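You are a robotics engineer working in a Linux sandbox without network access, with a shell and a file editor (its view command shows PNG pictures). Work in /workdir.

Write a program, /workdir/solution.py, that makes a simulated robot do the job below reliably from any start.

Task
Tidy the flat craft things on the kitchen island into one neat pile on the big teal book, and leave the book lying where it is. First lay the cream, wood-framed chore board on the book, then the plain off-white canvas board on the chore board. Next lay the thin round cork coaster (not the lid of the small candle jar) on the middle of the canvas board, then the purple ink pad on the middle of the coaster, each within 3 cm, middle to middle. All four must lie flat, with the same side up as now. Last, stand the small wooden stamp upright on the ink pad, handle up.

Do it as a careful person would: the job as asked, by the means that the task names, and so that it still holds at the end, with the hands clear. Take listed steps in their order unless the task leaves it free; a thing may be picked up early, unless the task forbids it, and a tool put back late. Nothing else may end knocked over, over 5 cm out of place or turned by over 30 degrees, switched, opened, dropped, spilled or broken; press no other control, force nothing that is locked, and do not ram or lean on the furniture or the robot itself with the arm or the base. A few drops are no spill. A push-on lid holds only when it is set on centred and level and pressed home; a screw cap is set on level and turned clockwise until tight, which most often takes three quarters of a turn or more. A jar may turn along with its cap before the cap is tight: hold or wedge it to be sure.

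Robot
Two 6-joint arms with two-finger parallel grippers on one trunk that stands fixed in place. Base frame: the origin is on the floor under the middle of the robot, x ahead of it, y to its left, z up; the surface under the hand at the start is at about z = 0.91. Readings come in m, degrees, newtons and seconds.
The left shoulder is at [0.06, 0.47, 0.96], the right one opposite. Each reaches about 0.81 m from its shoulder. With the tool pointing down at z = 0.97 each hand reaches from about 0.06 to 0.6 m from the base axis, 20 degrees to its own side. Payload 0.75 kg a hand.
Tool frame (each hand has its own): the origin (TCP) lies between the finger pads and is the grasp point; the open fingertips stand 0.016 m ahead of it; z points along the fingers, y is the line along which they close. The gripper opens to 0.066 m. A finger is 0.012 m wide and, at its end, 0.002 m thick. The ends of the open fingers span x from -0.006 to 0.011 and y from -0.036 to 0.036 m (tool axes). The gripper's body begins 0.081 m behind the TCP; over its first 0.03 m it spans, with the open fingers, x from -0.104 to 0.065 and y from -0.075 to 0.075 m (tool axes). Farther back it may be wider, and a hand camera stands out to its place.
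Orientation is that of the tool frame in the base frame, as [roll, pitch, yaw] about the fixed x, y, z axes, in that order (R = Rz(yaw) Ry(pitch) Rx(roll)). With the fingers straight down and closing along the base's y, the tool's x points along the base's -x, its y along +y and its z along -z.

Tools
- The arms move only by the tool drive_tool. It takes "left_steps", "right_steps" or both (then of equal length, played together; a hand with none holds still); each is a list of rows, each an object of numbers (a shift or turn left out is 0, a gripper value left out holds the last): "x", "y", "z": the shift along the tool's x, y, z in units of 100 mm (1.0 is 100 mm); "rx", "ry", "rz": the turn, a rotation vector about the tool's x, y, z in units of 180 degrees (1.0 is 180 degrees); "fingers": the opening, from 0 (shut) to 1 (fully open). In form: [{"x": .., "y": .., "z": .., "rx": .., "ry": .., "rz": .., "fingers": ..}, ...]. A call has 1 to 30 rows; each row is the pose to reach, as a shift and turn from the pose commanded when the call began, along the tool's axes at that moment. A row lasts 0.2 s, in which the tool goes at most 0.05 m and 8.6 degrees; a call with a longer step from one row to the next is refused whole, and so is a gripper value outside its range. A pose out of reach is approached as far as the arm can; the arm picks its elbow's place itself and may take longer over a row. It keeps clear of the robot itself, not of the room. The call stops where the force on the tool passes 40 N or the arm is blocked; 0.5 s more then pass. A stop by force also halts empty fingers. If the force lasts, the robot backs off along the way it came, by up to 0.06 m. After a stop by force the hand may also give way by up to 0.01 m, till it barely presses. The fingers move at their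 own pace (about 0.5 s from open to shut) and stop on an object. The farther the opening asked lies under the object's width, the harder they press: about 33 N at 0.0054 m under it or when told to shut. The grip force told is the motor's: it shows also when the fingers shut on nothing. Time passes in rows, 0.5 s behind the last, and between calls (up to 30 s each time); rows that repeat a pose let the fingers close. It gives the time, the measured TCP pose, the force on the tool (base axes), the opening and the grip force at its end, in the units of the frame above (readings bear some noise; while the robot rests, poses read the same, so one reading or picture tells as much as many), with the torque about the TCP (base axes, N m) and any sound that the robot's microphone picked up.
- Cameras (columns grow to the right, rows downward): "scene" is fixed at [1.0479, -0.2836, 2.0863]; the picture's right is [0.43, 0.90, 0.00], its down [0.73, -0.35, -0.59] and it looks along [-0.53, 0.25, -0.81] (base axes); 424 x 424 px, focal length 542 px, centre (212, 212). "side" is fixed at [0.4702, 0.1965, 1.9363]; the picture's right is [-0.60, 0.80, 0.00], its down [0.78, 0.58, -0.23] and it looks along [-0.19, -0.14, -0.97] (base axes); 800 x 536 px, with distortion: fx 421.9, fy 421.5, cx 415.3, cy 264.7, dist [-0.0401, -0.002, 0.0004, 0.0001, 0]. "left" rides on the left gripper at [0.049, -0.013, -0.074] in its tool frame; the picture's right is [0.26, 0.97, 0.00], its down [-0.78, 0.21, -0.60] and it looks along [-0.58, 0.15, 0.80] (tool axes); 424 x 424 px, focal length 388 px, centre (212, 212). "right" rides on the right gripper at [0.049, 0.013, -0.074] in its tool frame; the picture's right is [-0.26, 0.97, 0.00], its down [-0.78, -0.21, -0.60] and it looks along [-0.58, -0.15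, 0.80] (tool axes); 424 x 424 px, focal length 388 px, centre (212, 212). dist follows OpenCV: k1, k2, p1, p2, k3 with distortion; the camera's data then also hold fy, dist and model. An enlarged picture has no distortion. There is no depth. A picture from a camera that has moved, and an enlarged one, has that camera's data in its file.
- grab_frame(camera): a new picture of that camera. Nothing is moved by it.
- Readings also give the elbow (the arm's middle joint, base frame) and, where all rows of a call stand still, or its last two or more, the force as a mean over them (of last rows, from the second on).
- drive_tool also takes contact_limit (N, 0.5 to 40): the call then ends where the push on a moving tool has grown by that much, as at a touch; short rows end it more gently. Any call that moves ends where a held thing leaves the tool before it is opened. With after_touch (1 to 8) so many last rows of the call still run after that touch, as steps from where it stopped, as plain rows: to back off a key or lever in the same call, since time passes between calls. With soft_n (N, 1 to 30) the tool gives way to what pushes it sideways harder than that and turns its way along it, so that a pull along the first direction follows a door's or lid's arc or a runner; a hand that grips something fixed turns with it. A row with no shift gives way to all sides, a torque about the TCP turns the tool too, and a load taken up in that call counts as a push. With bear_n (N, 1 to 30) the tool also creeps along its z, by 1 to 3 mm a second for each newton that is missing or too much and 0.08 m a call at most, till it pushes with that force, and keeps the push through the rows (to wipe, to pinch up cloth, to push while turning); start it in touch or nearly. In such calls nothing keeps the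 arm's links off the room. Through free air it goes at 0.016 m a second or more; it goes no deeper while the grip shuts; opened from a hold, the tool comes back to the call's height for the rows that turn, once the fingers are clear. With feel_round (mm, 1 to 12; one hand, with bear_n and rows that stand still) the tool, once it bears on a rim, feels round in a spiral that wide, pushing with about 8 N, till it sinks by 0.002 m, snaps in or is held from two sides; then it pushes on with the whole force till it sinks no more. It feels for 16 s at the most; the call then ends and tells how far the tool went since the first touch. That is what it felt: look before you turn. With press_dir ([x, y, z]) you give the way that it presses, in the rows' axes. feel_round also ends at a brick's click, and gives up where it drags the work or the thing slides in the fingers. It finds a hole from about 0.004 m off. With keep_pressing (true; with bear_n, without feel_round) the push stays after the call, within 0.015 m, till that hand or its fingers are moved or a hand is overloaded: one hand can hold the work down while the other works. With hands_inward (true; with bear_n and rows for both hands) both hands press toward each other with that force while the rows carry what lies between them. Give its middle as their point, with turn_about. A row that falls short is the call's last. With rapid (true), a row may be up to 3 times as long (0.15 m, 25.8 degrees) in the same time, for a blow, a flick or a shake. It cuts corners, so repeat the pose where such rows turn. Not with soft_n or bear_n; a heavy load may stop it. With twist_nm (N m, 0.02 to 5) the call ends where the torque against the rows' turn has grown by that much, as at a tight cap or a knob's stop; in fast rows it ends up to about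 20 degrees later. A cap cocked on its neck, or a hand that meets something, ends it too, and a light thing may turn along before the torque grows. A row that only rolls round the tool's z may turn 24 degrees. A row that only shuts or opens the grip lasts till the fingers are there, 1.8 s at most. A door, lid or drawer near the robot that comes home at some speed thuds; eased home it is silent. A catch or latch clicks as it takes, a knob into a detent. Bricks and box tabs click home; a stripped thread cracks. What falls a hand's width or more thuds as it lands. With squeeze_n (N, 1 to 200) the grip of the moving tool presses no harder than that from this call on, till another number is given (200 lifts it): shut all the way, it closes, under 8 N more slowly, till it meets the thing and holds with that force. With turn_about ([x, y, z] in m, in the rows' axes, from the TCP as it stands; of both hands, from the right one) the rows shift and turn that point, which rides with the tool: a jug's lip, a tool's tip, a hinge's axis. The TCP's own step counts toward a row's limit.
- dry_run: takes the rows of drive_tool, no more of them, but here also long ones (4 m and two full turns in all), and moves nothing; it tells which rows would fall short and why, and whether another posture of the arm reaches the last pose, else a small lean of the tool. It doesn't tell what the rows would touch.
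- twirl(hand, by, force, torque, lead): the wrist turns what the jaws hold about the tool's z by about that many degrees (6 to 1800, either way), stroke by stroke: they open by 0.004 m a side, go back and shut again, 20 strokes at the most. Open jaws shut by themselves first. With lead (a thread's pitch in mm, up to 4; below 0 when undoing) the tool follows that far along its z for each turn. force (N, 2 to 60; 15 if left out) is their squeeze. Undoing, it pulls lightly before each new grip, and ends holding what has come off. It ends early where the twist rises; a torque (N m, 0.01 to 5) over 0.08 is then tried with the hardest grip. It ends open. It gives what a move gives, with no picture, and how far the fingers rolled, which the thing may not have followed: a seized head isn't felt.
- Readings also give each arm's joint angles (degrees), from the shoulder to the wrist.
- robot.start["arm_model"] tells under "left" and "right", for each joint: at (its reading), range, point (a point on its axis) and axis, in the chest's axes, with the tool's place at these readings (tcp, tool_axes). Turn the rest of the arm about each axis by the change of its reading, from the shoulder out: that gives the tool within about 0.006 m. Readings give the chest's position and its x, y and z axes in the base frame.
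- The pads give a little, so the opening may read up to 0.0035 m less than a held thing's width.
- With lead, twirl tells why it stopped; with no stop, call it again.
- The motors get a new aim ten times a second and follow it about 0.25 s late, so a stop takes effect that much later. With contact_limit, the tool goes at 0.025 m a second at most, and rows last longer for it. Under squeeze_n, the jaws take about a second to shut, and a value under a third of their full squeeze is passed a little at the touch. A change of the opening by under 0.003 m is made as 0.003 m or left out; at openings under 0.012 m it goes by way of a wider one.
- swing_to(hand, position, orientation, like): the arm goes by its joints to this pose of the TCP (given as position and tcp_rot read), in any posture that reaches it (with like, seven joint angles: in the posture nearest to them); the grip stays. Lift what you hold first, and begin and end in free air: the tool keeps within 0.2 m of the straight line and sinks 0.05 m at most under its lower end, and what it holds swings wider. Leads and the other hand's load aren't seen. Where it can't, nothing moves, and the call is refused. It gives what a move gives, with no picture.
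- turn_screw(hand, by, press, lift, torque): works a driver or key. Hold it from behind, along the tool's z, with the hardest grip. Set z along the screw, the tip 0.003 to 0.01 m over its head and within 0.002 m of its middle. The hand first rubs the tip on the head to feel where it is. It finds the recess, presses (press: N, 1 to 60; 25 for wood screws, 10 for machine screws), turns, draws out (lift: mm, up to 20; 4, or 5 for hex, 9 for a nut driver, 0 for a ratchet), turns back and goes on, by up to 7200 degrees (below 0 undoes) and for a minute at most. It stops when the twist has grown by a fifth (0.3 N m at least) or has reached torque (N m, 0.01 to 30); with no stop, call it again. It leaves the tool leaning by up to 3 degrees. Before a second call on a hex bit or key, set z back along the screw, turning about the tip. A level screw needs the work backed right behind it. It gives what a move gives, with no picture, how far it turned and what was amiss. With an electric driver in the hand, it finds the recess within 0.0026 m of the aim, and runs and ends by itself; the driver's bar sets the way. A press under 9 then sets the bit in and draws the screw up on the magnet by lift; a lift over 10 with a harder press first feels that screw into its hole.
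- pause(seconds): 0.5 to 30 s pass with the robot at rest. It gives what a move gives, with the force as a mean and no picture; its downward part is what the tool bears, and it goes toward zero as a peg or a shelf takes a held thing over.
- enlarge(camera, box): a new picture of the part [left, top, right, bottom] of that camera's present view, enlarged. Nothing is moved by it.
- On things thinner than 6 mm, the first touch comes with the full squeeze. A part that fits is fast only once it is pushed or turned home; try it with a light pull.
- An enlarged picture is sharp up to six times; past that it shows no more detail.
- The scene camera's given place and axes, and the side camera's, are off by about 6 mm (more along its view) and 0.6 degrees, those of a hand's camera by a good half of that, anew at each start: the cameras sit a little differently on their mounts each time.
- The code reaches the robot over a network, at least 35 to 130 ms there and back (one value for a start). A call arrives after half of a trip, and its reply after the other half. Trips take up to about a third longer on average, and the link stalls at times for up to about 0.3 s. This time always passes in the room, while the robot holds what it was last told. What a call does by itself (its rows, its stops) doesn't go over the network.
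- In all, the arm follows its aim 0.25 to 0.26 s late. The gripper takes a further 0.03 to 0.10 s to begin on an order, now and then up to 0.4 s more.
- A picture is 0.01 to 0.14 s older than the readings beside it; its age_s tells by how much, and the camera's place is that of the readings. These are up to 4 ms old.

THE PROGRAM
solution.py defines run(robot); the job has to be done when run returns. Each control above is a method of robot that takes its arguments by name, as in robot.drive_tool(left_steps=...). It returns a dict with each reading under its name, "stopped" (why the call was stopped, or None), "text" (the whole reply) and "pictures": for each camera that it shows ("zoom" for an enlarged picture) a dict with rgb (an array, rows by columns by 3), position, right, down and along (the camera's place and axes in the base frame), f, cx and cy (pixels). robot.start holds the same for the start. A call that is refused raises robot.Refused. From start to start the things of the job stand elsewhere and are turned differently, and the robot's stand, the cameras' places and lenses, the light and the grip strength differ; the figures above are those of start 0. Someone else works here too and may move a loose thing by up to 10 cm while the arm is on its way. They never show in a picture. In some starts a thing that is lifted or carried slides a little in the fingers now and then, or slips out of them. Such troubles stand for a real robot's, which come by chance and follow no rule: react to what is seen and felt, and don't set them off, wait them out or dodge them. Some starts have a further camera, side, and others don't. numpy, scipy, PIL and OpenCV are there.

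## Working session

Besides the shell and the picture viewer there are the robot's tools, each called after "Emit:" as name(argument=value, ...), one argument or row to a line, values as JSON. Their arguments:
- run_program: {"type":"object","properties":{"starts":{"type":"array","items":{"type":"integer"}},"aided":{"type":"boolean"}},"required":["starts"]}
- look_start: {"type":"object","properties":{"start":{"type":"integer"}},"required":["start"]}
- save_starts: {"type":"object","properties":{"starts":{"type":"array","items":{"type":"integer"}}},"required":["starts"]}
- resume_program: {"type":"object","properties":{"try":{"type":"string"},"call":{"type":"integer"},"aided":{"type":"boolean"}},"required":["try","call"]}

Start 0 reads:
time_s: 0.0
left_position: [0.3122, 0.1672, 1.1186]
left_tcp_rot: [179.5, -0.5, 179.9]
left_ft_force: [0.4, -0.7, 0.3]
left_ft_torque: [0.02, 0.0, 0.04]
left_grip_width: 0.0659
left_grasp_force: 0.1
left_joint angles: [50.1, 8.9, 0.0, 67.3, 0.1, 104.6, 50.1]
left_elbow: [0.1279, 0.389, 1.2469]
right_position: [0.2796, -0.0796, 1.1186]
right_tcp_rot: [-179.4, -0.3, -179.9]
right_ft_force: [0.3, -0.8, 0.5]
right_ft_torque: [-0.03, 0.03, -0.01]
right_grip_width: 0.0659
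right_grasp_force: 0.2
right_joint angles: [60.6, 22.2, 0.0, 47.7, 0.0, 110.8, 60.5]
right_elbow: [0.143, -0.3231, 1.215]
chest position: [0.0001, -0.0, 0.96]
chest axes: [[1.0, 0.0, 0.0], [0.0, 1.0, 0.0], [0.0, 0.0, 1.0]]
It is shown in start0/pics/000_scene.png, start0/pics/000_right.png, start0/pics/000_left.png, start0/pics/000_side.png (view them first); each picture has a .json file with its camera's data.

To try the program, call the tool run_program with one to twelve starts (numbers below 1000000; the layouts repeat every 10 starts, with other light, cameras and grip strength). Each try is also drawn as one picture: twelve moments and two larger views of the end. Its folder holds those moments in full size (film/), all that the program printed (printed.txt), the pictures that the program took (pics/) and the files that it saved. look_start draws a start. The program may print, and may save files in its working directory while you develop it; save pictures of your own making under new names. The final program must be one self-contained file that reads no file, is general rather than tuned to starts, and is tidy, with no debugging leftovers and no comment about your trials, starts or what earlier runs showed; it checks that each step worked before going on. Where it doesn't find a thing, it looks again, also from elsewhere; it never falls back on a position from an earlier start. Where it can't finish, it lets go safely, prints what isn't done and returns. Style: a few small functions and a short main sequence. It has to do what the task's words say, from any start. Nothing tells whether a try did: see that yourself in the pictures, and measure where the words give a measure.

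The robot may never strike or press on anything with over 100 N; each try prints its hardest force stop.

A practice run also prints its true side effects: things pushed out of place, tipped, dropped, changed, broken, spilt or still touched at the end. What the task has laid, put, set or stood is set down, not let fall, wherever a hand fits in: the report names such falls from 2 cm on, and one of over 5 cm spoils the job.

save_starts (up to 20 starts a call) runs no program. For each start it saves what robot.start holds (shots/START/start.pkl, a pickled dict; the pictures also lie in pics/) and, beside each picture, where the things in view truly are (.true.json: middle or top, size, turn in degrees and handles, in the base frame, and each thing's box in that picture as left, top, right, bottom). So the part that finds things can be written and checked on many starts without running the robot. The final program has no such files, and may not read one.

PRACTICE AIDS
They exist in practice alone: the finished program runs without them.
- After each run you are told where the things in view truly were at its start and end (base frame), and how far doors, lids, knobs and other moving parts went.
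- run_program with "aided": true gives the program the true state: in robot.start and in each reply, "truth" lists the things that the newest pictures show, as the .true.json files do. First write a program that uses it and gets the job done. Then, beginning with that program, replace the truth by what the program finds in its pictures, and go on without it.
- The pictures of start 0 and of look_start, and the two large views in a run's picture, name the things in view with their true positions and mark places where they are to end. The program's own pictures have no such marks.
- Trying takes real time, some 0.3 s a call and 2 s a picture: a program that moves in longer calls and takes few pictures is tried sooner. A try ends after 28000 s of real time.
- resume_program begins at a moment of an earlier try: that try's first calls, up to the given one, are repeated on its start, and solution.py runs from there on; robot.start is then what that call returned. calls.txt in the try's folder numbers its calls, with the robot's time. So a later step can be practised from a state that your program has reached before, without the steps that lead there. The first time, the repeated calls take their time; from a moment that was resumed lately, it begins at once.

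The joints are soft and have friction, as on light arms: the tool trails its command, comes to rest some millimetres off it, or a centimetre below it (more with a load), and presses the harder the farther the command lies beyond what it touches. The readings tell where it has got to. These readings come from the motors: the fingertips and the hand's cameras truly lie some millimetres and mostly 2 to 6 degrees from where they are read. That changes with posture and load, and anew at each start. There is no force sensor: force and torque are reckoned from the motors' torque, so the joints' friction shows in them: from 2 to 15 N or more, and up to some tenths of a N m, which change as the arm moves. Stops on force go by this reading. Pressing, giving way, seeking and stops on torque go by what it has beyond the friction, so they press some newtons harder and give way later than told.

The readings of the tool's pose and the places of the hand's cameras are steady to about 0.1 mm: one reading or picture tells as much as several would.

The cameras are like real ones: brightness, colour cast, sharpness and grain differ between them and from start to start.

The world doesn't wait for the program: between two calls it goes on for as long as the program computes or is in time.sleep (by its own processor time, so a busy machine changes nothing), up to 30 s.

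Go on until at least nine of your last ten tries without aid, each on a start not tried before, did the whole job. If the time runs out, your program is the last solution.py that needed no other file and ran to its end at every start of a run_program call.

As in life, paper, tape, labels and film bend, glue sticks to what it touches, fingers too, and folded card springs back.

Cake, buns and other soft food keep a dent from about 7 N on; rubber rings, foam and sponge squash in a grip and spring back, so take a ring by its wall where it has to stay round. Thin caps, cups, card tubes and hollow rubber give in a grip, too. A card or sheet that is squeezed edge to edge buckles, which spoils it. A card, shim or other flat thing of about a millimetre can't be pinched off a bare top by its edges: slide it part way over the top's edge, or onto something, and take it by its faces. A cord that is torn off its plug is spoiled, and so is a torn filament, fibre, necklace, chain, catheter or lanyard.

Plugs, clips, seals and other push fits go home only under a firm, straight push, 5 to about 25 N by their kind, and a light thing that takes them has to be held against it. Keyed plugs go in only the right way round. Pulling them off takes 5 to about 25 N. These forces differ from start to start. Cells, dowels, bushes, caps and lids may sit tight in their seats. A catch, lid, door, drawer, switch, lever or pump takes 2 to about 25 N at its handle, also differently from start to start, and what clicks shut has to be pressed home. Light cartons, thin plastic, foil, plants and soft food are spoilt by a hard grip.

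```bash
cd /workdir; ls -laR . | head -50; for f in start0/pics/*.json; do echo $f; cat $f; echo; done; nproc; python3 -V; pip list 2>/dev/null
```

```text
.:
total 16
drwxr-xr-x  4 agent agent 4096 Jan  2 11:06 .
drwxr-xr-x 22 root  root  4096 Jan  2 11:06 ..
drwxr-xr-x  2 agent agent 4096 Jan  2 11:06 pics
drwxr-xr-x  3 agent agent 4096 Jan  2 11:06 start0

./pics:
total 8
drwxr-xr-x 2 agent agent 4096 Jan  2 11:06 .
drwxr-xr-x 4 agent agent 4096 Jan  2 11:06 ..

./start0:
total 12
drwxr-xr-x 3 agent agent 4096 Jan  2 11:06 .
drwxr-xr-x 4 agent agent 4096 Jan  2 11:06 ..
drwxr-xr-x 2 agent agent 4096 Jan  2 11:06 pics

./start0/pics:
total 1412
drwxr-xr-x 2 agent agent   4096 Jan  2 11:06 .
drwxr-xr-x 3 agent agent   4096 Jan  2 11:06 ..
-rw-r--r-- 1 agent agent    198 Jan  1  1970 000_left.json
-rw-r--r-- 1 agent agent 208302 Jan  1  1970 000_left.png
-rw-r--r-- 1 agent agent    201 Jan  1  1970 000_right.json
-rw-r--r-- 1 agent agent 249860 Jan  1  1970 000_right.png
-rw-r--r-- 1 agent agent    197 Jan  1  1970 000_scene.json
-rw-r--r-- 1 agent agent 280096 Jan  1  1970 000_scene.png
-rw-r--r-- 1 agent agent    276 Jan  1  1970 000_side.json
-rw-r--r-- 1 agent agent 673693 Jan  1  1970 000_side.png
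start0/pics/000_left.json
{"position": [0.2649, 0.1529, 1.1933], "right": [-0.2555, 0.9668, 0.0113], "down": [0.7818, 0.1998, 0.5906], "along": [0.5688, 0.1597, -0.8069], "f": 387.7, "cx": 212.0, "cy": 212.0, "age_s": 0.042}
start0/pics/000_right.json
{"position": [0.2318, -0.0664, 1.1926], "right": [0.2542, 0.9671, -0.0121], "down": [0.7801, -0.1975, 0.5937], "along": [0.5718, -0.1603, -0.8046], "f": 387.7, "cx": 212.0, "cy": 212.0, "age_s": 0.022}
start0/pics/000_scene.json
{"position": [1.0479, -0.2836, 2.0863], "right": [0.4294, 0.9031, 0.0], "down": [0.728, -0.3461, -0.5918], "along": [-0.5344, 0.2541, -0.8061], "f": 541.5, "cx": 212.0, "cy": 212.0, "age_s": 0.026}
start0/pics/000_side.json
{"position": [0.4702, 0.1965, 1.9363], "right": [-0.5991, 0.8007, 0.0], "down": [0.7786, 0.5826, -0.2332], "along": [-0.1867, -0.1397, -0.9724], "f": 421.9, "cx": 415.3, "cy": 264.7, "fy": 421.5, "dist": [-0.0401, -0.002, 0.0004, 0.0001, 0], "model": "radial", "age_s": 0.041}
2
Python 3.13.15
```

View /workdir/start0/pics/000_scene.png

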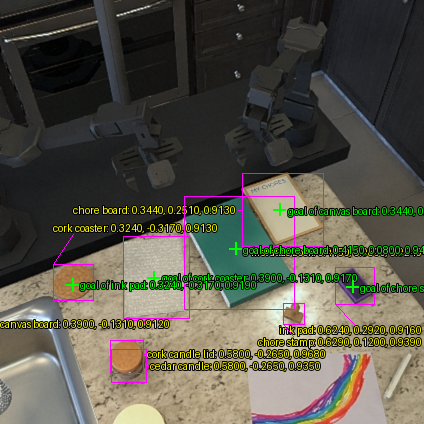

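View /workdir/start0/pics/000_side.png

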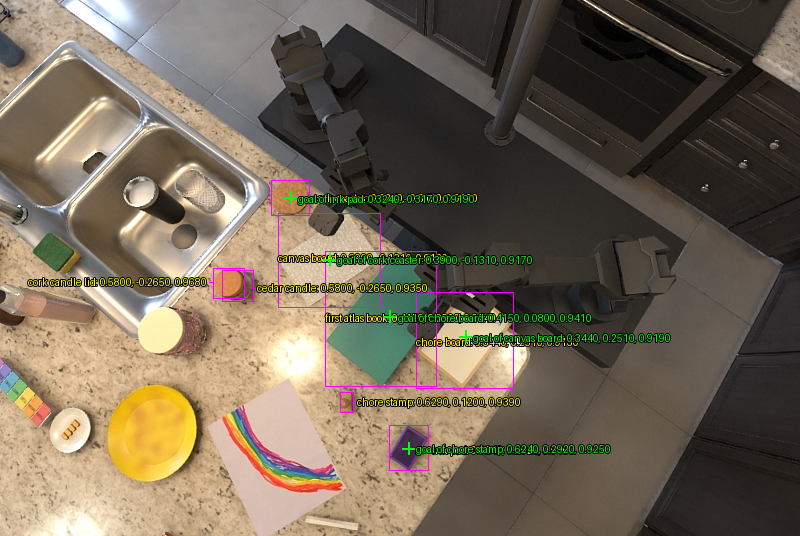

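View /workdir/start0/pics/000_left.png

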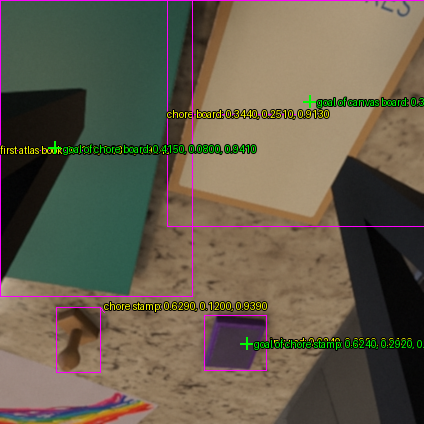

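View /workdir/start0/pics/000_right.png

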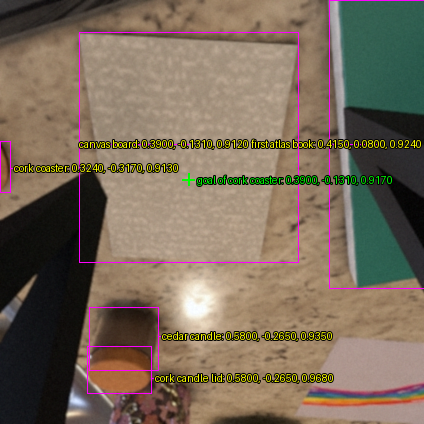

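Emit:
save_starts(
  starts=[0,1,2,3,4,5,6,7,8,9,10,11,12,13,14,15,16,17,18,19],
)

```text
shots/0: start.pkl, pics/000_scene.true.json, pics/000_right.true.json, pics/000_left.true.json, pics/000_side.true.json
shots/1: start.pkl, pics/000_scene.true.json, pics/000_right.true.json, pics/000_left.true.json, pics/000_side.true.json
shots/2: start.pkl, pics/000_scene.true.json, pics/000_right.true.json, pics/000_left.true.json, pics/000_side.true.json
shots/3: start.pkl, pics/000_scene.true.json, pics/000_right.true.json, pics/000_left.true.json, pics/000_side.true.json
shots/4: start.pkl, pics/000_scene.true.json, pics/000_right.true.json, pics/000_left.true.json, pics/000_side.true.json
shots/5: start.pkl, pics/000_scene.true.json, pics/000_right.true.json, pics/000_left.true.json, pics/000_side.true.json
shots/6: start.pkl, pics/000_scene.true.json, pics/000_right.true.json, pics/000_left.true.json, pics/000_side.true.json
shots/7: start.pkl, pics/000_scene.true.json, pics/000_right.true.json, pics/000_left.true.json, pics/000_side.true.json
shots/8: start.pkl, pics/000_scene.true.json, pics/000_right.true.json, pics/000_left.true.json, pics/000_side.true.json
shots/9: start.pkl, pics/000_scene.true.json, pics/000_right.true.json, pics/000_left.true.json, pics/000_side.true.json
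shots/10: start.pkl, pics/000_scene.true.json, pics/000_right.true.json, pics/000_left.true.json, pics/000_side.true.json
shots/11: start.pkl, pics/000_scene.true.json, pics/000_right.true.json, pics/000_left.true.json, pics/000_side.true.json
shots/12: start.pkl, pics/000_scene.true.json, pics/000_right.true.json, pics/000_left.true.json, pics/000_side.true.json
shots/13: start.pkl, pics/000_scene.true.json, pics/000_right.true.json, pics/000_left.true.json, pics/000_side.true.json
shots/14: start.pkl, pics/000_scene.true.json, pics/000_right.true.json, pics/000_left.true.json, pics/000_side.true.json
shots/15: start.pkl, pics/000_scene.true.json, pics/000_right.true.json, pics/000_left.true.json, pics/000_side.true.json
shots/16: start.pkl, pics/000_scene.true.json, pics/000_right.true.json, pics/000_left.true.json, pics/000_side.true.json
shots/17: start.pkl, pics/000_scene.true.json, pics/000_right.true.json, pics/000_left.true.json, pics/000_side.true.json
shots/18: start.pkl, pics/000_scene.true.json, pics/000_right.true.json, pics/000_left.true.json, pics/000_side.true.json
shots/19: start.pkl, pics/000_scene.true.json, pics/000_right.true.json, pics/000_left.true.json, pics/000_side.true.json
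```

```bash
cd /workdir; ls shots/0 shots/0/pics; for f in shots/0/pics/*.true.json; do echo $f; cat $f; echo; done; python3 -c "
import pickle
s=pickle.load(open('shots/0/start.pkl','rb'))
for k,v in s.items():
    if k=='pictures':
        for c,p in v.items(): print(c,{a:(b if a!='rgb' else b.shape) for a,b in p.items()})
    else: print(k,repr(v))
"; python3 -c "
import numpy, scipy, cv2, PIL; print(numpy.__version__, scipy.__version__, cv2.__version__, PIL.__version__)
try:
    import matplotlib; print(matplotlib.__version__)
except Exception as e: print(e)
"
```

```text
shots/0:
pics
start.pkl

shots/0/pics:
000_left.json
000_left.png
000_left.true.json
000_right.json
000_right.png
000_right.true.json
000_scene.json
000_scene.png
000_scene.true.json
000_side.json
000_side.png
000_side.true.json
shots/0/pics/000_left.true.json
{"time_s": 0.0, "things": [{"name": "chore board", "centre": [0.344, 0.251, 0.913], "size": [0.14, 0.2, 0.006], "yaw": 88.0, "tilt": 0, "foot_top_z": [0.91, 0.916], "box": [167, 0, 424, 226]}, {"name": "first atlas book", "centre": [0.415, 0.08, 0.924], "size": [0.028, 0.17, 0.27], "yaw": -179.0, "tilt": 90, "foot_top_z": [0.91, 0.938], "box": [0, 0, 192, 296]}, {"name": "canvas board", "centre": [0.39, -0.131, 0.912], "size": [0.21, 0.148, 0.004], "yaw": 162.0, "tilt": 0, "foot_top_z": [0.91, 0.914]}, {"name": "cork coaster", "centre": [0.324, -0.317, 0.913], "size": [0.096, 0.096, 0.006], "yaw": -85.0, "tilt": 0, "foot_top_z": [0.91, 0.916]}, {"name": "ink pad", "centre": [0.624, 0.292, 0.916], "size": [0.08, 0.056, 0.012], "yaw": 5.0, "tilt": 0, "foot_top_z": [0.91, 0.922], "box": [204, 315, 266, 370]}, {"name": "chore stamp", "centre": [0.629, 0.12, 0.939], "size": [0.044, 0.024, 0.058], "yaw": -140.0, "tilt": 0, "foot_top_z": [0.91, 0.968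], "box": [56, 307, 100, 372]}, {"name": "cork candle lid", "centre": [0.58, -0.265, 0.968], "size": [0.067, 0.067, 0.02], "yaw": 90.0, "tilt": 0, "foot_top_z": [0.957, 0.978]}, {"name": "cedar candle", "centre": [0.58, -0.265, 0.935], "size": [0.07, 0.07, 0.05], "yaw": 115.0, "tilt": 0, "foot_top_z": [0.91, 0.96]}]}
shots/0/pics/000_right.true.json
{"time_s": 0.0, "things": [{"name": "chore board", "centre": [0.344, 0.251, 0.913], "size": [0.14, 0.2, 0.006], "yaw": 88.0, "tilt": 0, "foot_top_z": [0.91, 0.916]}, {"name": "first atlas book", "centre": [0.415, 0.08, 0.924], "size": [0.028, 0.17, 0.27], "yaw": -179.0, "tilt": 90, "foot_top_z": [0.91, 0.938], "box": [329, 0, 424, 288]}, {"name": "canvas board", "centre": [0.39, -0.131, 0.912], "size": [0.21, 0.148, 0.004], "yaw": 162.0, "tilt": 0, "foot_top_z": [0.91, 0.914], "box": [79, 32, 298, 262]}, {"name": "cork coaster", "centre": [0.324, -0.317, 0.913], "size": [0.096, 0.096, 0.006], "yaw": -85.0, "tilt": 0, "foot_top_z": [0.91, 0.916], "box": [0, 141, 10, 192]}, {"name": "ink pad", "centre": [0.624, 0.292, 0.916], "size": [0.08, 0.056, 0.012], "yaw": 5.0, "tilt": 0, "foot_top_z": [0.91, 0.922]}, {"name": "chore stamp", "centre": [0.629, 0.12, 0.939], "size": [0.044, 0.024, 0.058], "yaw": -140.0, "tilt": 0, "foot_top_z": [0.91, 0.968]}, {"name": "cork candle lid", "centre": [0.58, -0.265, 0.968], "size": [0.067, 0.067, 0.02], "yaw": 90.0, "tilt": 0, "foot_top_z": [0.957, 0.978], "box": [87, 346, 151, 393]}, {"name": "cedar candle", "centre": [0.58, -0.265, 0.935], "size": [0.07, 0.07, 0.05], "yaw": 115.0, "tilt": 0, "foot_top_z": [0.91, 0.96], "box": [89, 307, 158, 370]}]}
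shots/0/pics/000_scene.true.json
{"time_s": 0.0, "things": [{"name": "chore board", "centre": [0.344, 0.251, 0.913], "size": [0.14, 0.2, 0.006], "yaw": 88.0, "tilt": 0, "foot_top_z": [0.91, 0.916], "box": [242, 173, 323, 246]}, {"name": "first atlas book", "centre": [0.415, 0.08, 0.924], "size": [0.028, 0.17, 0.27], "yaw": -179.0, "tilt": 90, "foot_top_z": [0.91, 0.938], "box": [184, 196, 294, 309]}, {"name": "canvas board", "centre": [0.39, -0.131, 0.912], "size": [0.21, 0.148, 0.004], "yaw": 162.0, "tilt": 0, "foot_top_z": [0.91, 0.914], "box": [123, 236, 189, 318]}, {"name": "cork coaster", "centre": [0.324, -0.317, 0.913], "size": [0.096, 0.096, 0.006], "yaw": -85.0, "tilt": 0, "foot_top_z": [0.91, 0.916], "box": [53, 264, 93, 300]}, {"name": "ink pad", "centre": [0.624, 0.292, 0.916], "size": [0.08, 0.056, 0.012], "yaw": 5.0, "tilt": 0, "foot_top_z": [0.91, 0.922], "box": [335, 267, 374, 304]}, {"name": "chore stamp", "centre": [0.629, 0.12, 0.939], "size": [0.044, 0.024, 0.058], "yaw": -140.0, "tilt": 0, "foot_top_z": [0.91, 0.968], "box": [283, 303, 304, 324]}, {"name": "cork candle lid", "centre": [0.58, -0.265, 0.968], "size": [0.067, 0.067, 0.02], "yaw": 90.0, "tilt": 0, "foot_top_z": [0.957, 0.978], "box": [110, 340, 143, 373]}, {"name": "cedar candle", "centre": [0.58, -0.265, 0.935], "size": [0.07, 0.07, 0.05], "yaw": 115.0, "tilt": 0, "foot_top_z": [0.91, 0.96], "box": [111, 349, 146, 382]}]}
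shots/0/pics/000_side.true.json
{"time_s": 0.0, "things": [{"name": "chore board", "centre": [0.344, 0.251, 0.913], "size": [0.14, 0.2, 0.006], "yaw": 88.0, "tilt": 0, "foot_top_z": [0.91, 0.916], "box": [416, 292, 513, 388]}, {"name": "first atlas book", "centre": [0.415, 0.08, 0.924], "size": [0.028, 0.17, 0.27], "yaw": -179.0, "tilt": 90, "foot_top_z": [0.91, 0.938], "box": [325, 251, 436, 386]}, {"name": "canvas board", "centre": [0.39, -0.131, 0.912], "size": [0.21, 0.148, 0.004], "yaw": 162.0, "tilt": 0, "foot_top_z": [0.91, 0.914], "box": [278, 213, 380, 307]}, {"name": "cork coaster", "centre": [0.324, -0.317, 0.913], "size": [0.096, 0.096, 0.006], "yaw": -85.0, "tilt": 0, "foot_top_z": [0.91, 0.916], "box": [271, 180, 309, 215]}, {"name": "ink pad", "centre": [0.624, 0.292, 0.916], "size": [0.08, 0.056, 0.012], "yaw": 5.0, "tilt": 0, "foot_top_z": [0.91, 0.922], "box": [389, 425, 428, 470]}, {"name": "chore stamp", "centre": [0.629, 0.12, 0.939], "size": [0.044, 0.024, 0.058], "yaw": -140.0, "tilt": 0, "foot_top_z": [0.91, 0.968], "box": [340, 392, 353, 412]}, {"name": "cork candle lid", "centre": [0.58, -0.265, 0.968], "size": [0.067, 0.067, 0.02], "yaw": 90.0, "tilt": 0, "foot_top_z": [0.957, 0.978], "box": [213, 268, 244, 298]}, {"name": "cedar candle", "centre": [0.58, -0.265, 0.935], "size": [0.07, 0.07, 0.05], "yaw": 115.0, "tilt": 0, "foot_top_z": [0.91, 0.96], "box": [222, 270, 253, 301]}]}
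stopped None
text 'time_s: 0.0\nleft_position: [0.3122, 0.1672, 1.1186]\nleft_tcp_rot: [179.5, -0.5, 179.9]\nleft_ft_force: [0.4, -0.7, 0.3]\nleft_ft_torque: [0.02, 0.0, 0.04]\nleft_grip_width: 0.0659\nleft_grasp_force: 0.1\nleft_joint angles: [50.1, 8.9, 0.0, 67.3, 0.1, 104.6, 50.1]\nleft_elbow: [0.1279, 0.389, 1.2469]\nright_position: [0.2796, -0.0796, 1.1186]\nright_tcp_rot: [-179.4, -0.3, -179.9]\nright_ft_force: [0.3, -0.8, 0.5]\nright_ft_torque: [-0.03, 0.03, -0.01]\nright_grip_width: 0.0659\nright_grasp_force: 0.2\nright_joint angles: [60.6, 22.2, 0.0, 47.7, 0.0, 110.8, 60.5]\nright_elbow: [0.143, -0.3231, 1.215]\nchest position: [0.0001, -0.0, 0.96]\nchest axes: [[1.0, 0.0, 0.0], [0.0, 1.0, 0.0], [0.0, 0.0, 1.0]]'
time_s 0.0
left_position [0.3122, 0.1672, 1.1186]
left_tcp_rot [179.5, -0.5, 179.9]
left_ft_force [0.4, -0.7, 0.3]
left_ft_torque [0.02, 0.0, 0.04]
left_grip_width 0.0659
left_grasp_force 0.1
left_joint angles [50.1, 8.9, 0.0, 67.3, 0.1, 104.6, 50.1]
left_elbow [0.1279, 0.389, 1.2469]
right_position [0.2796, -0.0796, 1.1186]
right_tcp_rot [-179.4, -0.3, -179.9]
right_ft_force [0.3, -0.8, 0.5]
right_ft_torque [-0.03, 0.03, -0.01]
right_grip_width 0.0659
right_grasp_force 0.2
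right_joint angles [60.6, 22.2, 0.0, 47.7, 0.0, 110.8, 60.5]
right_elbow [0.143, -0.3231, 1.215]
chest position [0.0001, -0.0, 0.96]
chest axes [[1.0, 0.0, 0.0], [0.0, 1.0, 0.0], [0.0, 0.0, 1.0]]
scene {'position': array([ 1.0479, -0.2836,  2.0863]), 'right': array([0.4294, 0.9031, 0.    ]), 'down': array([ 0.728 , -0.3461, -0.5918]), 'along': array([-0.5344,  0.2541, -0.8061]), 'f': 541.5, 'cx': 212.0, 'cy': 212.0, 'age_s': 0.026, 'rgb': (424, 424, 3)}
right {'position': array([ 0.2318, -0.0664,  1.1926]), 'right': array([ 0.2542,  0.9671, -0.0121]), 'down': array([ 0.7801, -0.1975,  0.5937]), 'along': array([ 0.5718, -0.1603, -0.8046]), 'f': 387.7, 'cx': 212.0, 'cy': 212.0, 'age_s': 0.022, 'rgb': (424, 424, 3)}
left {'position': array([0.2649, 0.1529, 1.1933]), 'right': array([-0.2555,  0.9668,  0.0113]), 'down': array([0.7818, 0.1998, 0.5906]), 'along': array([ 0.5688,  0.1597, -0.8069]), 'f': 387.7, 'cx': 212.0, 'cy': 212.0, 'age_s': 0.042, 'rgb': (424, 424, 3)}
side {'position': array([0.4702, 0.1965, 1.9363]), 'right': array([-0.5991,  0.8007,  0.    ]), 'down': array([ 0.7786,  0.5826, -0.2332]), 'along': array([-0.1867, -0.1397, -0.9724]), 'f': 421.9, 'cx': 415.3, 'cy': 264.7, 'fy': 421.5, 'dist': array([-0.0401, -0.002 ,  0.0004,  0.0001,  0.    ]), 'model': 'radial', 'age_s': 0.041, 'rgb': (536, 800, 3)}
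arm_model {'left': {'at': [50.14, 8.95, 0.0, 67.29, 0.11, 104.55, 50.07], 'range': [[-175.0, 175.0], [-104.0, 70.0], [0.0, 0.0], [2.0, 178.0], [-175.0, 175.0], [-105.0, 126.0], [-175.0, 175.0]], 'point': [[0.06, 0.47, -0.0481], [0.06, 0.47, 0.0], [0.06, 0.47, 0.0], [0.1276, 0.389, 0.2871], [0.2521, 0.2399, 0.3347], [0.3143, 0.1653, 0.3585], [0.3133, 0.1663, 0.2537]], 'axis': [[0.0, 0.0, -1.0], [0.7677, 0.6409, 0.0], [0.0, 0.0, 0.0], [0.7677, 0.6409, 0.0], [-0.6225, 0.7456, -0.2379], [0.7679, 0.6405, -0.0018], [0.0103, -0.0095, 0.9999]], 'slides': [False, False, False, False, False, False, False], 'tcp': [0.3124, 0.1672, 0.1587], 'tool_axes': [[-1.0, 0.0009, 0.0095], [0.001, 1.0, 0.0094], [-0.0095, 0.0095, -0.9999]]}, 'right': {'at': [60.64, 22.2, 0.0, 47.73, 0.05, 110.77, 60.54], 'range': [[-175.0, 175.0], [-104.0, 70.0], [0.0, 0.0], [2.0, 178.0], [-175.0, 175.0], [-105.0, 126.0], [-175.0, 175.0]], 'point': [[0.06, -0.47, -0.048], [0.06, -0.47, 0.0], [0.06, -0.47, 0.0], [0.1426, -0.3231, 0.2553], [0.2347, -0.1594, 0.3239], [0.2807, -0.0775, 0.3582], [0.28, -0.0786, 0.2535]], 'axis': [[0.0, 0.0, 1.0], [-0.8716, 0.4902, 0.0], [0.0, 0.0, 0.0], [-0.8716, 0.4902, 0.0], [0.4605, 0.8187, 0.3431], [-0.8717, 0.49, 0.0007], [-0.0066, -0.0103, -0.9999]], 'slides': [False, False, False, False, False, False, False], 'tcp': [0.2795, -0.0796, 0.1585], 'tool_axes': [[-1.0, -0.0013, 0.0058], [-0.0014, 0.9999, -0.0103], [-0.0058, -0.0103, -0.9999]]}}
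2.3.5 1.16.1 4.12.0 12.3.0
No module named 'matplotlib'
```

```bash
cd /workdir; mkdir -p dev; cat > dev/summ.py <<'E'
import pickle, json, sys, numpy as np
from PIL import Image
for i in range(20):
    s=pickle.load(open(f'shots/{i}/start.pkl','rb'))
    t=json.load(open(f'shots/{i}/pics/000_scene.true.json'))
    print('==',i, list(s['pictures']), s['left_position'], s['right_position'], s['chest position'], s['pictures']['scene']['position'], s['pictures']['scene']['f'], s['pictures']['scene']['rgb'].shape, s['arm_model']['left']['point'][1], s['arm_model']['right']['point'][1])
    for o in t['things']:
        print('   ',o['name'].ljust(18),o['centre'],o['size'],o['yaw'],o['tilt'],o['foot_top_z'])
ims=[]
for k in (0,10):
    W=Image.new('RGB',(424*4,424*3))
    for i in range(10):
        s=pickle.load(open(f'shots/{i+k}/start.pkl','rb'))
        W.paste(Image.fromarray(s['pictures']['scene']['rgb']),(424*(i%4),424*(i//4)))
    W.save(f'dev/scenes{k}.png')
E
python3 dev/summ.py
```

```text
== 0 ['scene', 'right', 'left', 'side'] [0.3122, 0.1672, 1.1186] [0.2796, -0.0796, 1.1186] [0.0001, -0.0, 0.96] [ 1.0479 -0.2836  2.0863] 541.5 (424, 424, 3) [0.06, 0.47, 0.0] [0.06, -0.47, 0.0]
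    chore board        [0.344, 0.251, 0.913] [0.14, 0.2, 0.006] 88.0 0 [0.91, 0.916]
    first atlas book   [0.415, 0.08, 0.924] [0.028, 0.17, 0.27] -179.0 90 [0.91, 0.938]
    canvas board       [0.39, -0.131, 0.912] [0.21, 0.148, 0.004] 162.0 0 [0.91, 0.914]
    cork coaster       [0.324, -0.317, 0.913] [0.096, 0.096, 0.006] -85.0 0 [0.91, 0.916]
    ink pad            [0.624, 0.292, 0.916] [0.08, 0.056, 0.012] 5.0 0 [0.91, 0.922]
    chore stamp        [0.629, 0.12, 0.939] [0.044, 0.024, 0.058] -140.0 0 [0.91, 0.968]
    cork candle lid    [0.58, -0.265, 0.968] [0.067, 0.067, 0.02] 90.0 0 [0.957, 0.978]
    cedar candle       [0.58, -0.265, 0.935] [0.07, 0.07, 0.05] 115.0 0 [0.91, 0.96]
== 1 ['scene', 'right', 'left', 'side'] [0.3121, 0.1688, 1.1183] [0.2857, -0.0512, 1.1175] [-0.0001, -0.0001, 0.9599] [0.8093 0.5184 1.6739] 432.8 (424, 424, 3) [0.06, 0.47, 0.0] [0.06, -0.47, 0.0]
    chore board        [0.385, 0.262, 0.913] [0.14, 0.2, 0.006] 135.0 0 [0.91, 0.916]
    first atlas book   [0.415, 0.03, 0.924] [0.028, 0.17, 0.27] -179.0 90 [0.91, 0.938]
    canvas board       [0.384, -0.171, 0.912] [0.21, 0.148, 0.004] -179.0 0 [0.91, 0.914]
    cork coaster       [0.45, -0.356, 0.913] [0.096, 0.096, 0.006] -31.0 0 [0.91, 0.916]
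    ink pad            [0.638, 0.266, 0.916] [0.08, 0.056, 0.012] 18.0 0 [0.91, 0.922]
    chore stamp        [0.578, 0.188, 0.939] [0.044, 0.024, 0.058] 69.0 0 [0.91, 0.968]
    cork candle lid    [0.58, -0.315, 0.968] [0.067, 0.067, 0.02] 90.0 0 [0.957, 0.978]
    cedar candle       [0.58, -0.315, 0.935] [0.07, 0.07, 0.05] 115.0 0 [0.91, 0.96]
== 2 ['scene', 'right', 'left', 'side'] [0.2742, 0.2253, 1.1569] [0.2806, -0.0759, 1.1176] [0.0, -0.0, 0.96] [1.1149 0.1537 1.5606] 433.8 (424, 424, 3) [0.06, 0.47, 0.0] [0.06, -0.47, 0.0]
    chore board        [0.364, 0.285, 0.913] [0.14, 0.2, 0.006] 3.0 0 [0.91, 0.916]
    first atlas book   [0.415, 0.08, 0.924] [0.028, 0.17, 0.27] -179.0 90 [0.91, 0.938]
    canvas board       [0.342, -0.104, 0.912] [0.21, 0.148, 0.004] -4.0 0 [0.91, 0.914]
    cork coaster       [0.384, -0.301, 0.913] [0.096, 0.096, 0.006] 79.0 0 [0.91, 0.916]
    ink pad            [0.613, 0.3, 0.916] [0.08, 0.056, 0.012] 93.0 0 [0.91, 0.922]
    chore stamp        [0.609, 0.207, 0.939] [0.044, 0.024, 0.058] 14.0 0 [0.91, 0.968]
    cork candle lid    [0.58, -0.265, 0.968] [0.067, 0.067, 0.02] 90.0 0 [0.957, 0.978]
    cedar candle       [0.58, -0.265, 0.935] [0.07, 0.07, 0.05] 115.0 0 [0.91, 0.96]
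== 3 ['scene', 'right', 'left', 'side'] [0.2645, 0.1194, 1.1188] [0.2672, -0.1129, 1.1183] [0.0001, 0.0, 0.96] [ 1.1572 -0.326   1.4978] 420.9 (424, 424, 3) [0.06, 0.47, 0.0] [0.06, -0.47, 0.0]
    chore board        [0.407, 0.263, 0.913] [0.14, 0.2, 0.006] 74.0 0 [0.91, 0.916]
    first atlas book   [0.465, 0.03, 0.924] [0.028, 0.17, 0.27] -179.0 90 [0.91, 0.938]
    canvas board       [0.446, -0.152, 0.912] [0.21, 0.148, 0.004] -2.0 0 [0.91, 0.914]
    cork coaster       [0.382, -0.343, 0.913] [0.096, 0.096, 0.006] -135.0 0 [0.91, 0.916]
    ink pad            [0.579, 0.233, 0.916] [0.08, 0.056, 0.012] 91.0 0 [0.91, 0.922]
    chore stamp        [0.694, 0.081, 0.939] [0.044, 0.024, 0.058] 142.0 0 [0.91, 0.968]
    cork candle lid    [0.63, -0.315, 0.968] [0.067, 0.067, 0.02] 90.0 0 [0.957, 0.978]
== 4 ['scene', 'right', 'left', 'side'] [0.2926, 0.1993, 1.1588] [0.2839, -0.0614, 1.1181] [0.0001, -0.0001, 0.9599] [ 0.9966 -0.0777  1.7673] 397.0 (424, 424, 3) [0.06, 0.47, 0.0] [0.06, -0.47, 0.0]
    chore board        [0.338, 0.313, 0.913] [0.14, 0.2, 0.006] 155.0 0 [0.91, 0.916]
    first atlas book   [0.415, 0.08, 0.924] [0.028, 0.17, 0.27] -179.0 90 [0.91, 0.938]
    canvas board       [0.372, -0.139, 0.912] [0.21, 0.148, 0.004] -158.0 0 [0.91, 0.914]
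    cork coaster       [0.371, -0.312, 0.913] [0.096, 0.096, 0.006] -77.0 0 [0.91, 0.916]
    ink pad            [0.624, 0.288, 0.916] [0.08, 0.056, 0.012] 33.0 0 [0.91, 0.922]
    chore stamp        [0.528, 0.281, 0.939] [0.044, 0.024, 0.058] 67.0 0 [0.91, 0.968]
    cork candle lid    [0.58, -0.265, 0.968] [0.067, 0.067, 0.02] 90.0 0 [0.957, 0.978]
    cedar candle       [0.58, -0.265, 0.935] [0.07, 0.07, 0.05] 115.0 0 [0.91, 0.96]
== 5 ['scene', 'right', 'left', 'side'] [0.3011, 0.1878, 1.151] [0.2869, -0.0446, 1.1177] [0.0001, 0.0001, 0.9602] [1.0004 0.643  2.02  ] 582.5 (424, 424, 3) [0.06, 0.47, 0.0] [0.06, -0.47, 0.0]
    chore board        [0.351, 0.315, 0.913] [0.14, 0.2, 0.006] 163.0 0 [0.91, 0.916]
    first atlas book   [0.415, 0.08, 0.924] [0.028, 0.17, 0.27] -179.0 90 [0.91, 0.938]
    canvas board       [0.402, -0.129, 0.912] [0.21, 0.148, 0.004] -6.0 0 [0.91, 0.914]
    cork coaster       [0.313, -0.296, 0.913] [0.096, 0.096, 0.006] -3.0 0 [0.91, 0.916]
    ink pad            [0.537, 0.316, 0.916] [0.08, 0.056, 0.012] -13.0 0 [0.91, 0.922]
    chore stamp        [0.642, 0.184, 0.939] [0.044, 0.024, 0.058] 97.0 0 [0.91, 0.968]
    cork candle lid    [0.58, -0.265, 0.968] [0.067, 0.067, 0.02] 90.0 0 [0.957, 0.978]
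    cedar candle       [0.58, -0.265, 0.935] [0.07, 0.07, 0.05] 115.0 0 [0.91, 0.96]
== 6 ['scene', 'right', 'left', 'side'] [0.3038, 0.2878, 1.1198] [0.2851, -0.0558, 1.1178] [0.0, -0.0001, 0.9599] [1.0357 0.3133 1.6543] 413.9 (424, 424, 3) [0.06, 0.47, 0.0] [0.06, -0.47, 0.0]
    chore board        [0.379, 0.367, 0.913] [0.14, 0.2, 0.006] 71.0 0 [0.91, 0.916]
    first atlas book   [0.415, 0.13, 0.924] [0.028, 0.17, 0.27] -179.0 90 [0.91, 0.938]
    canvas board       [0.372, -0.069, 0.912] [0.21, 0.148, 0.004] -179.0 0 [0.91, 0.914]
    cork coaster       [0.452, -0.271, 0.915] [0.096, 0.096, 0.006] -84.0 2 [0.91, 0.919]
    ink pad            [0.615, 0.365, 0.916] [0.08, 0.056, 0.012] 18.0 0 [0.91, 0.922]
    chore stamp        [0.598, 0.171, 0.939] [0.044, 0.024, 0.058] 19.0 0 [0.91, 0.968]
    cork candle lid    [0.58, -0.215, 0.968] [0.067, 0.067, 0.02] 90.0 0 [0.957, 0.978]
    cedar candle       [0.58, -0.215, 0.935] [0.07, 0.07, 0.05] 115.0 0 [0.91, 0.96]
== 7 ['scene', 'right', 'left', 'side'] [0.2996, 0.1893, 1.1193] [0.2874, -0.042, 1.1176] [-0.0, -0.0001, 0.9601] [ 1.0857 -0.4341  1.5585] 374.5 (424, 424, 3) [0.06, 0.47, 0.0] [0.06, -0.47, 0.0]
    chore board        [0.418, 0.318, 0.913] [0.14, 0.2, 0.006] 128.0 0 [0.91, 0.916]
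    first atlas book   [0.465, 0.08, 0.924] [0.028, 0.17, 0.27] -179.0 90 [0.91, 0.938]
    canvas board       [0.419, -0.124, 0.912] [0.21, 0.148, 0.004] 168.0 0 [0.91, 0.914]
    cork coaster       [0.423, -0.301, 0.913] [0.096, 0.096, 0.006] 98.0 0 [0.91, 0.916]
    ink pad            [0.611, 0.287, 0.916] [0.08, 0.056, 0.012] 130.0 0 [0.91, 0.922]
    chore stamp        [0.705, 0.272, 0.939] [0.044, 0.024, 0.058] 140.0 0 [0.91, 0.968]
    cork candle lid    [0.63, -0.265, 0.968] [0.067, 0.067, 0.02] 90.0 0 [0.957, 0.978]Traceback (most recent call last):
  File "/workdir/dev/summ.py", line 8, in <module>
    print('   ',o['name'].ljust(18),o['centre'],o['size'],o['yaw'],o['tilt'],o['foot_top_z'])
                                                ~^^^^^^^^
KeyError: 'size'
```

View /workdir/dev/scenes0.png

```text
The path /workdir/dev/scenes0.png does not exist. Please provide a valid path.
```

View /workdir/dev/scenes10.png

```text
The path /workdir/dev/scenes10.png does not exist. Please provide a valid path.
```

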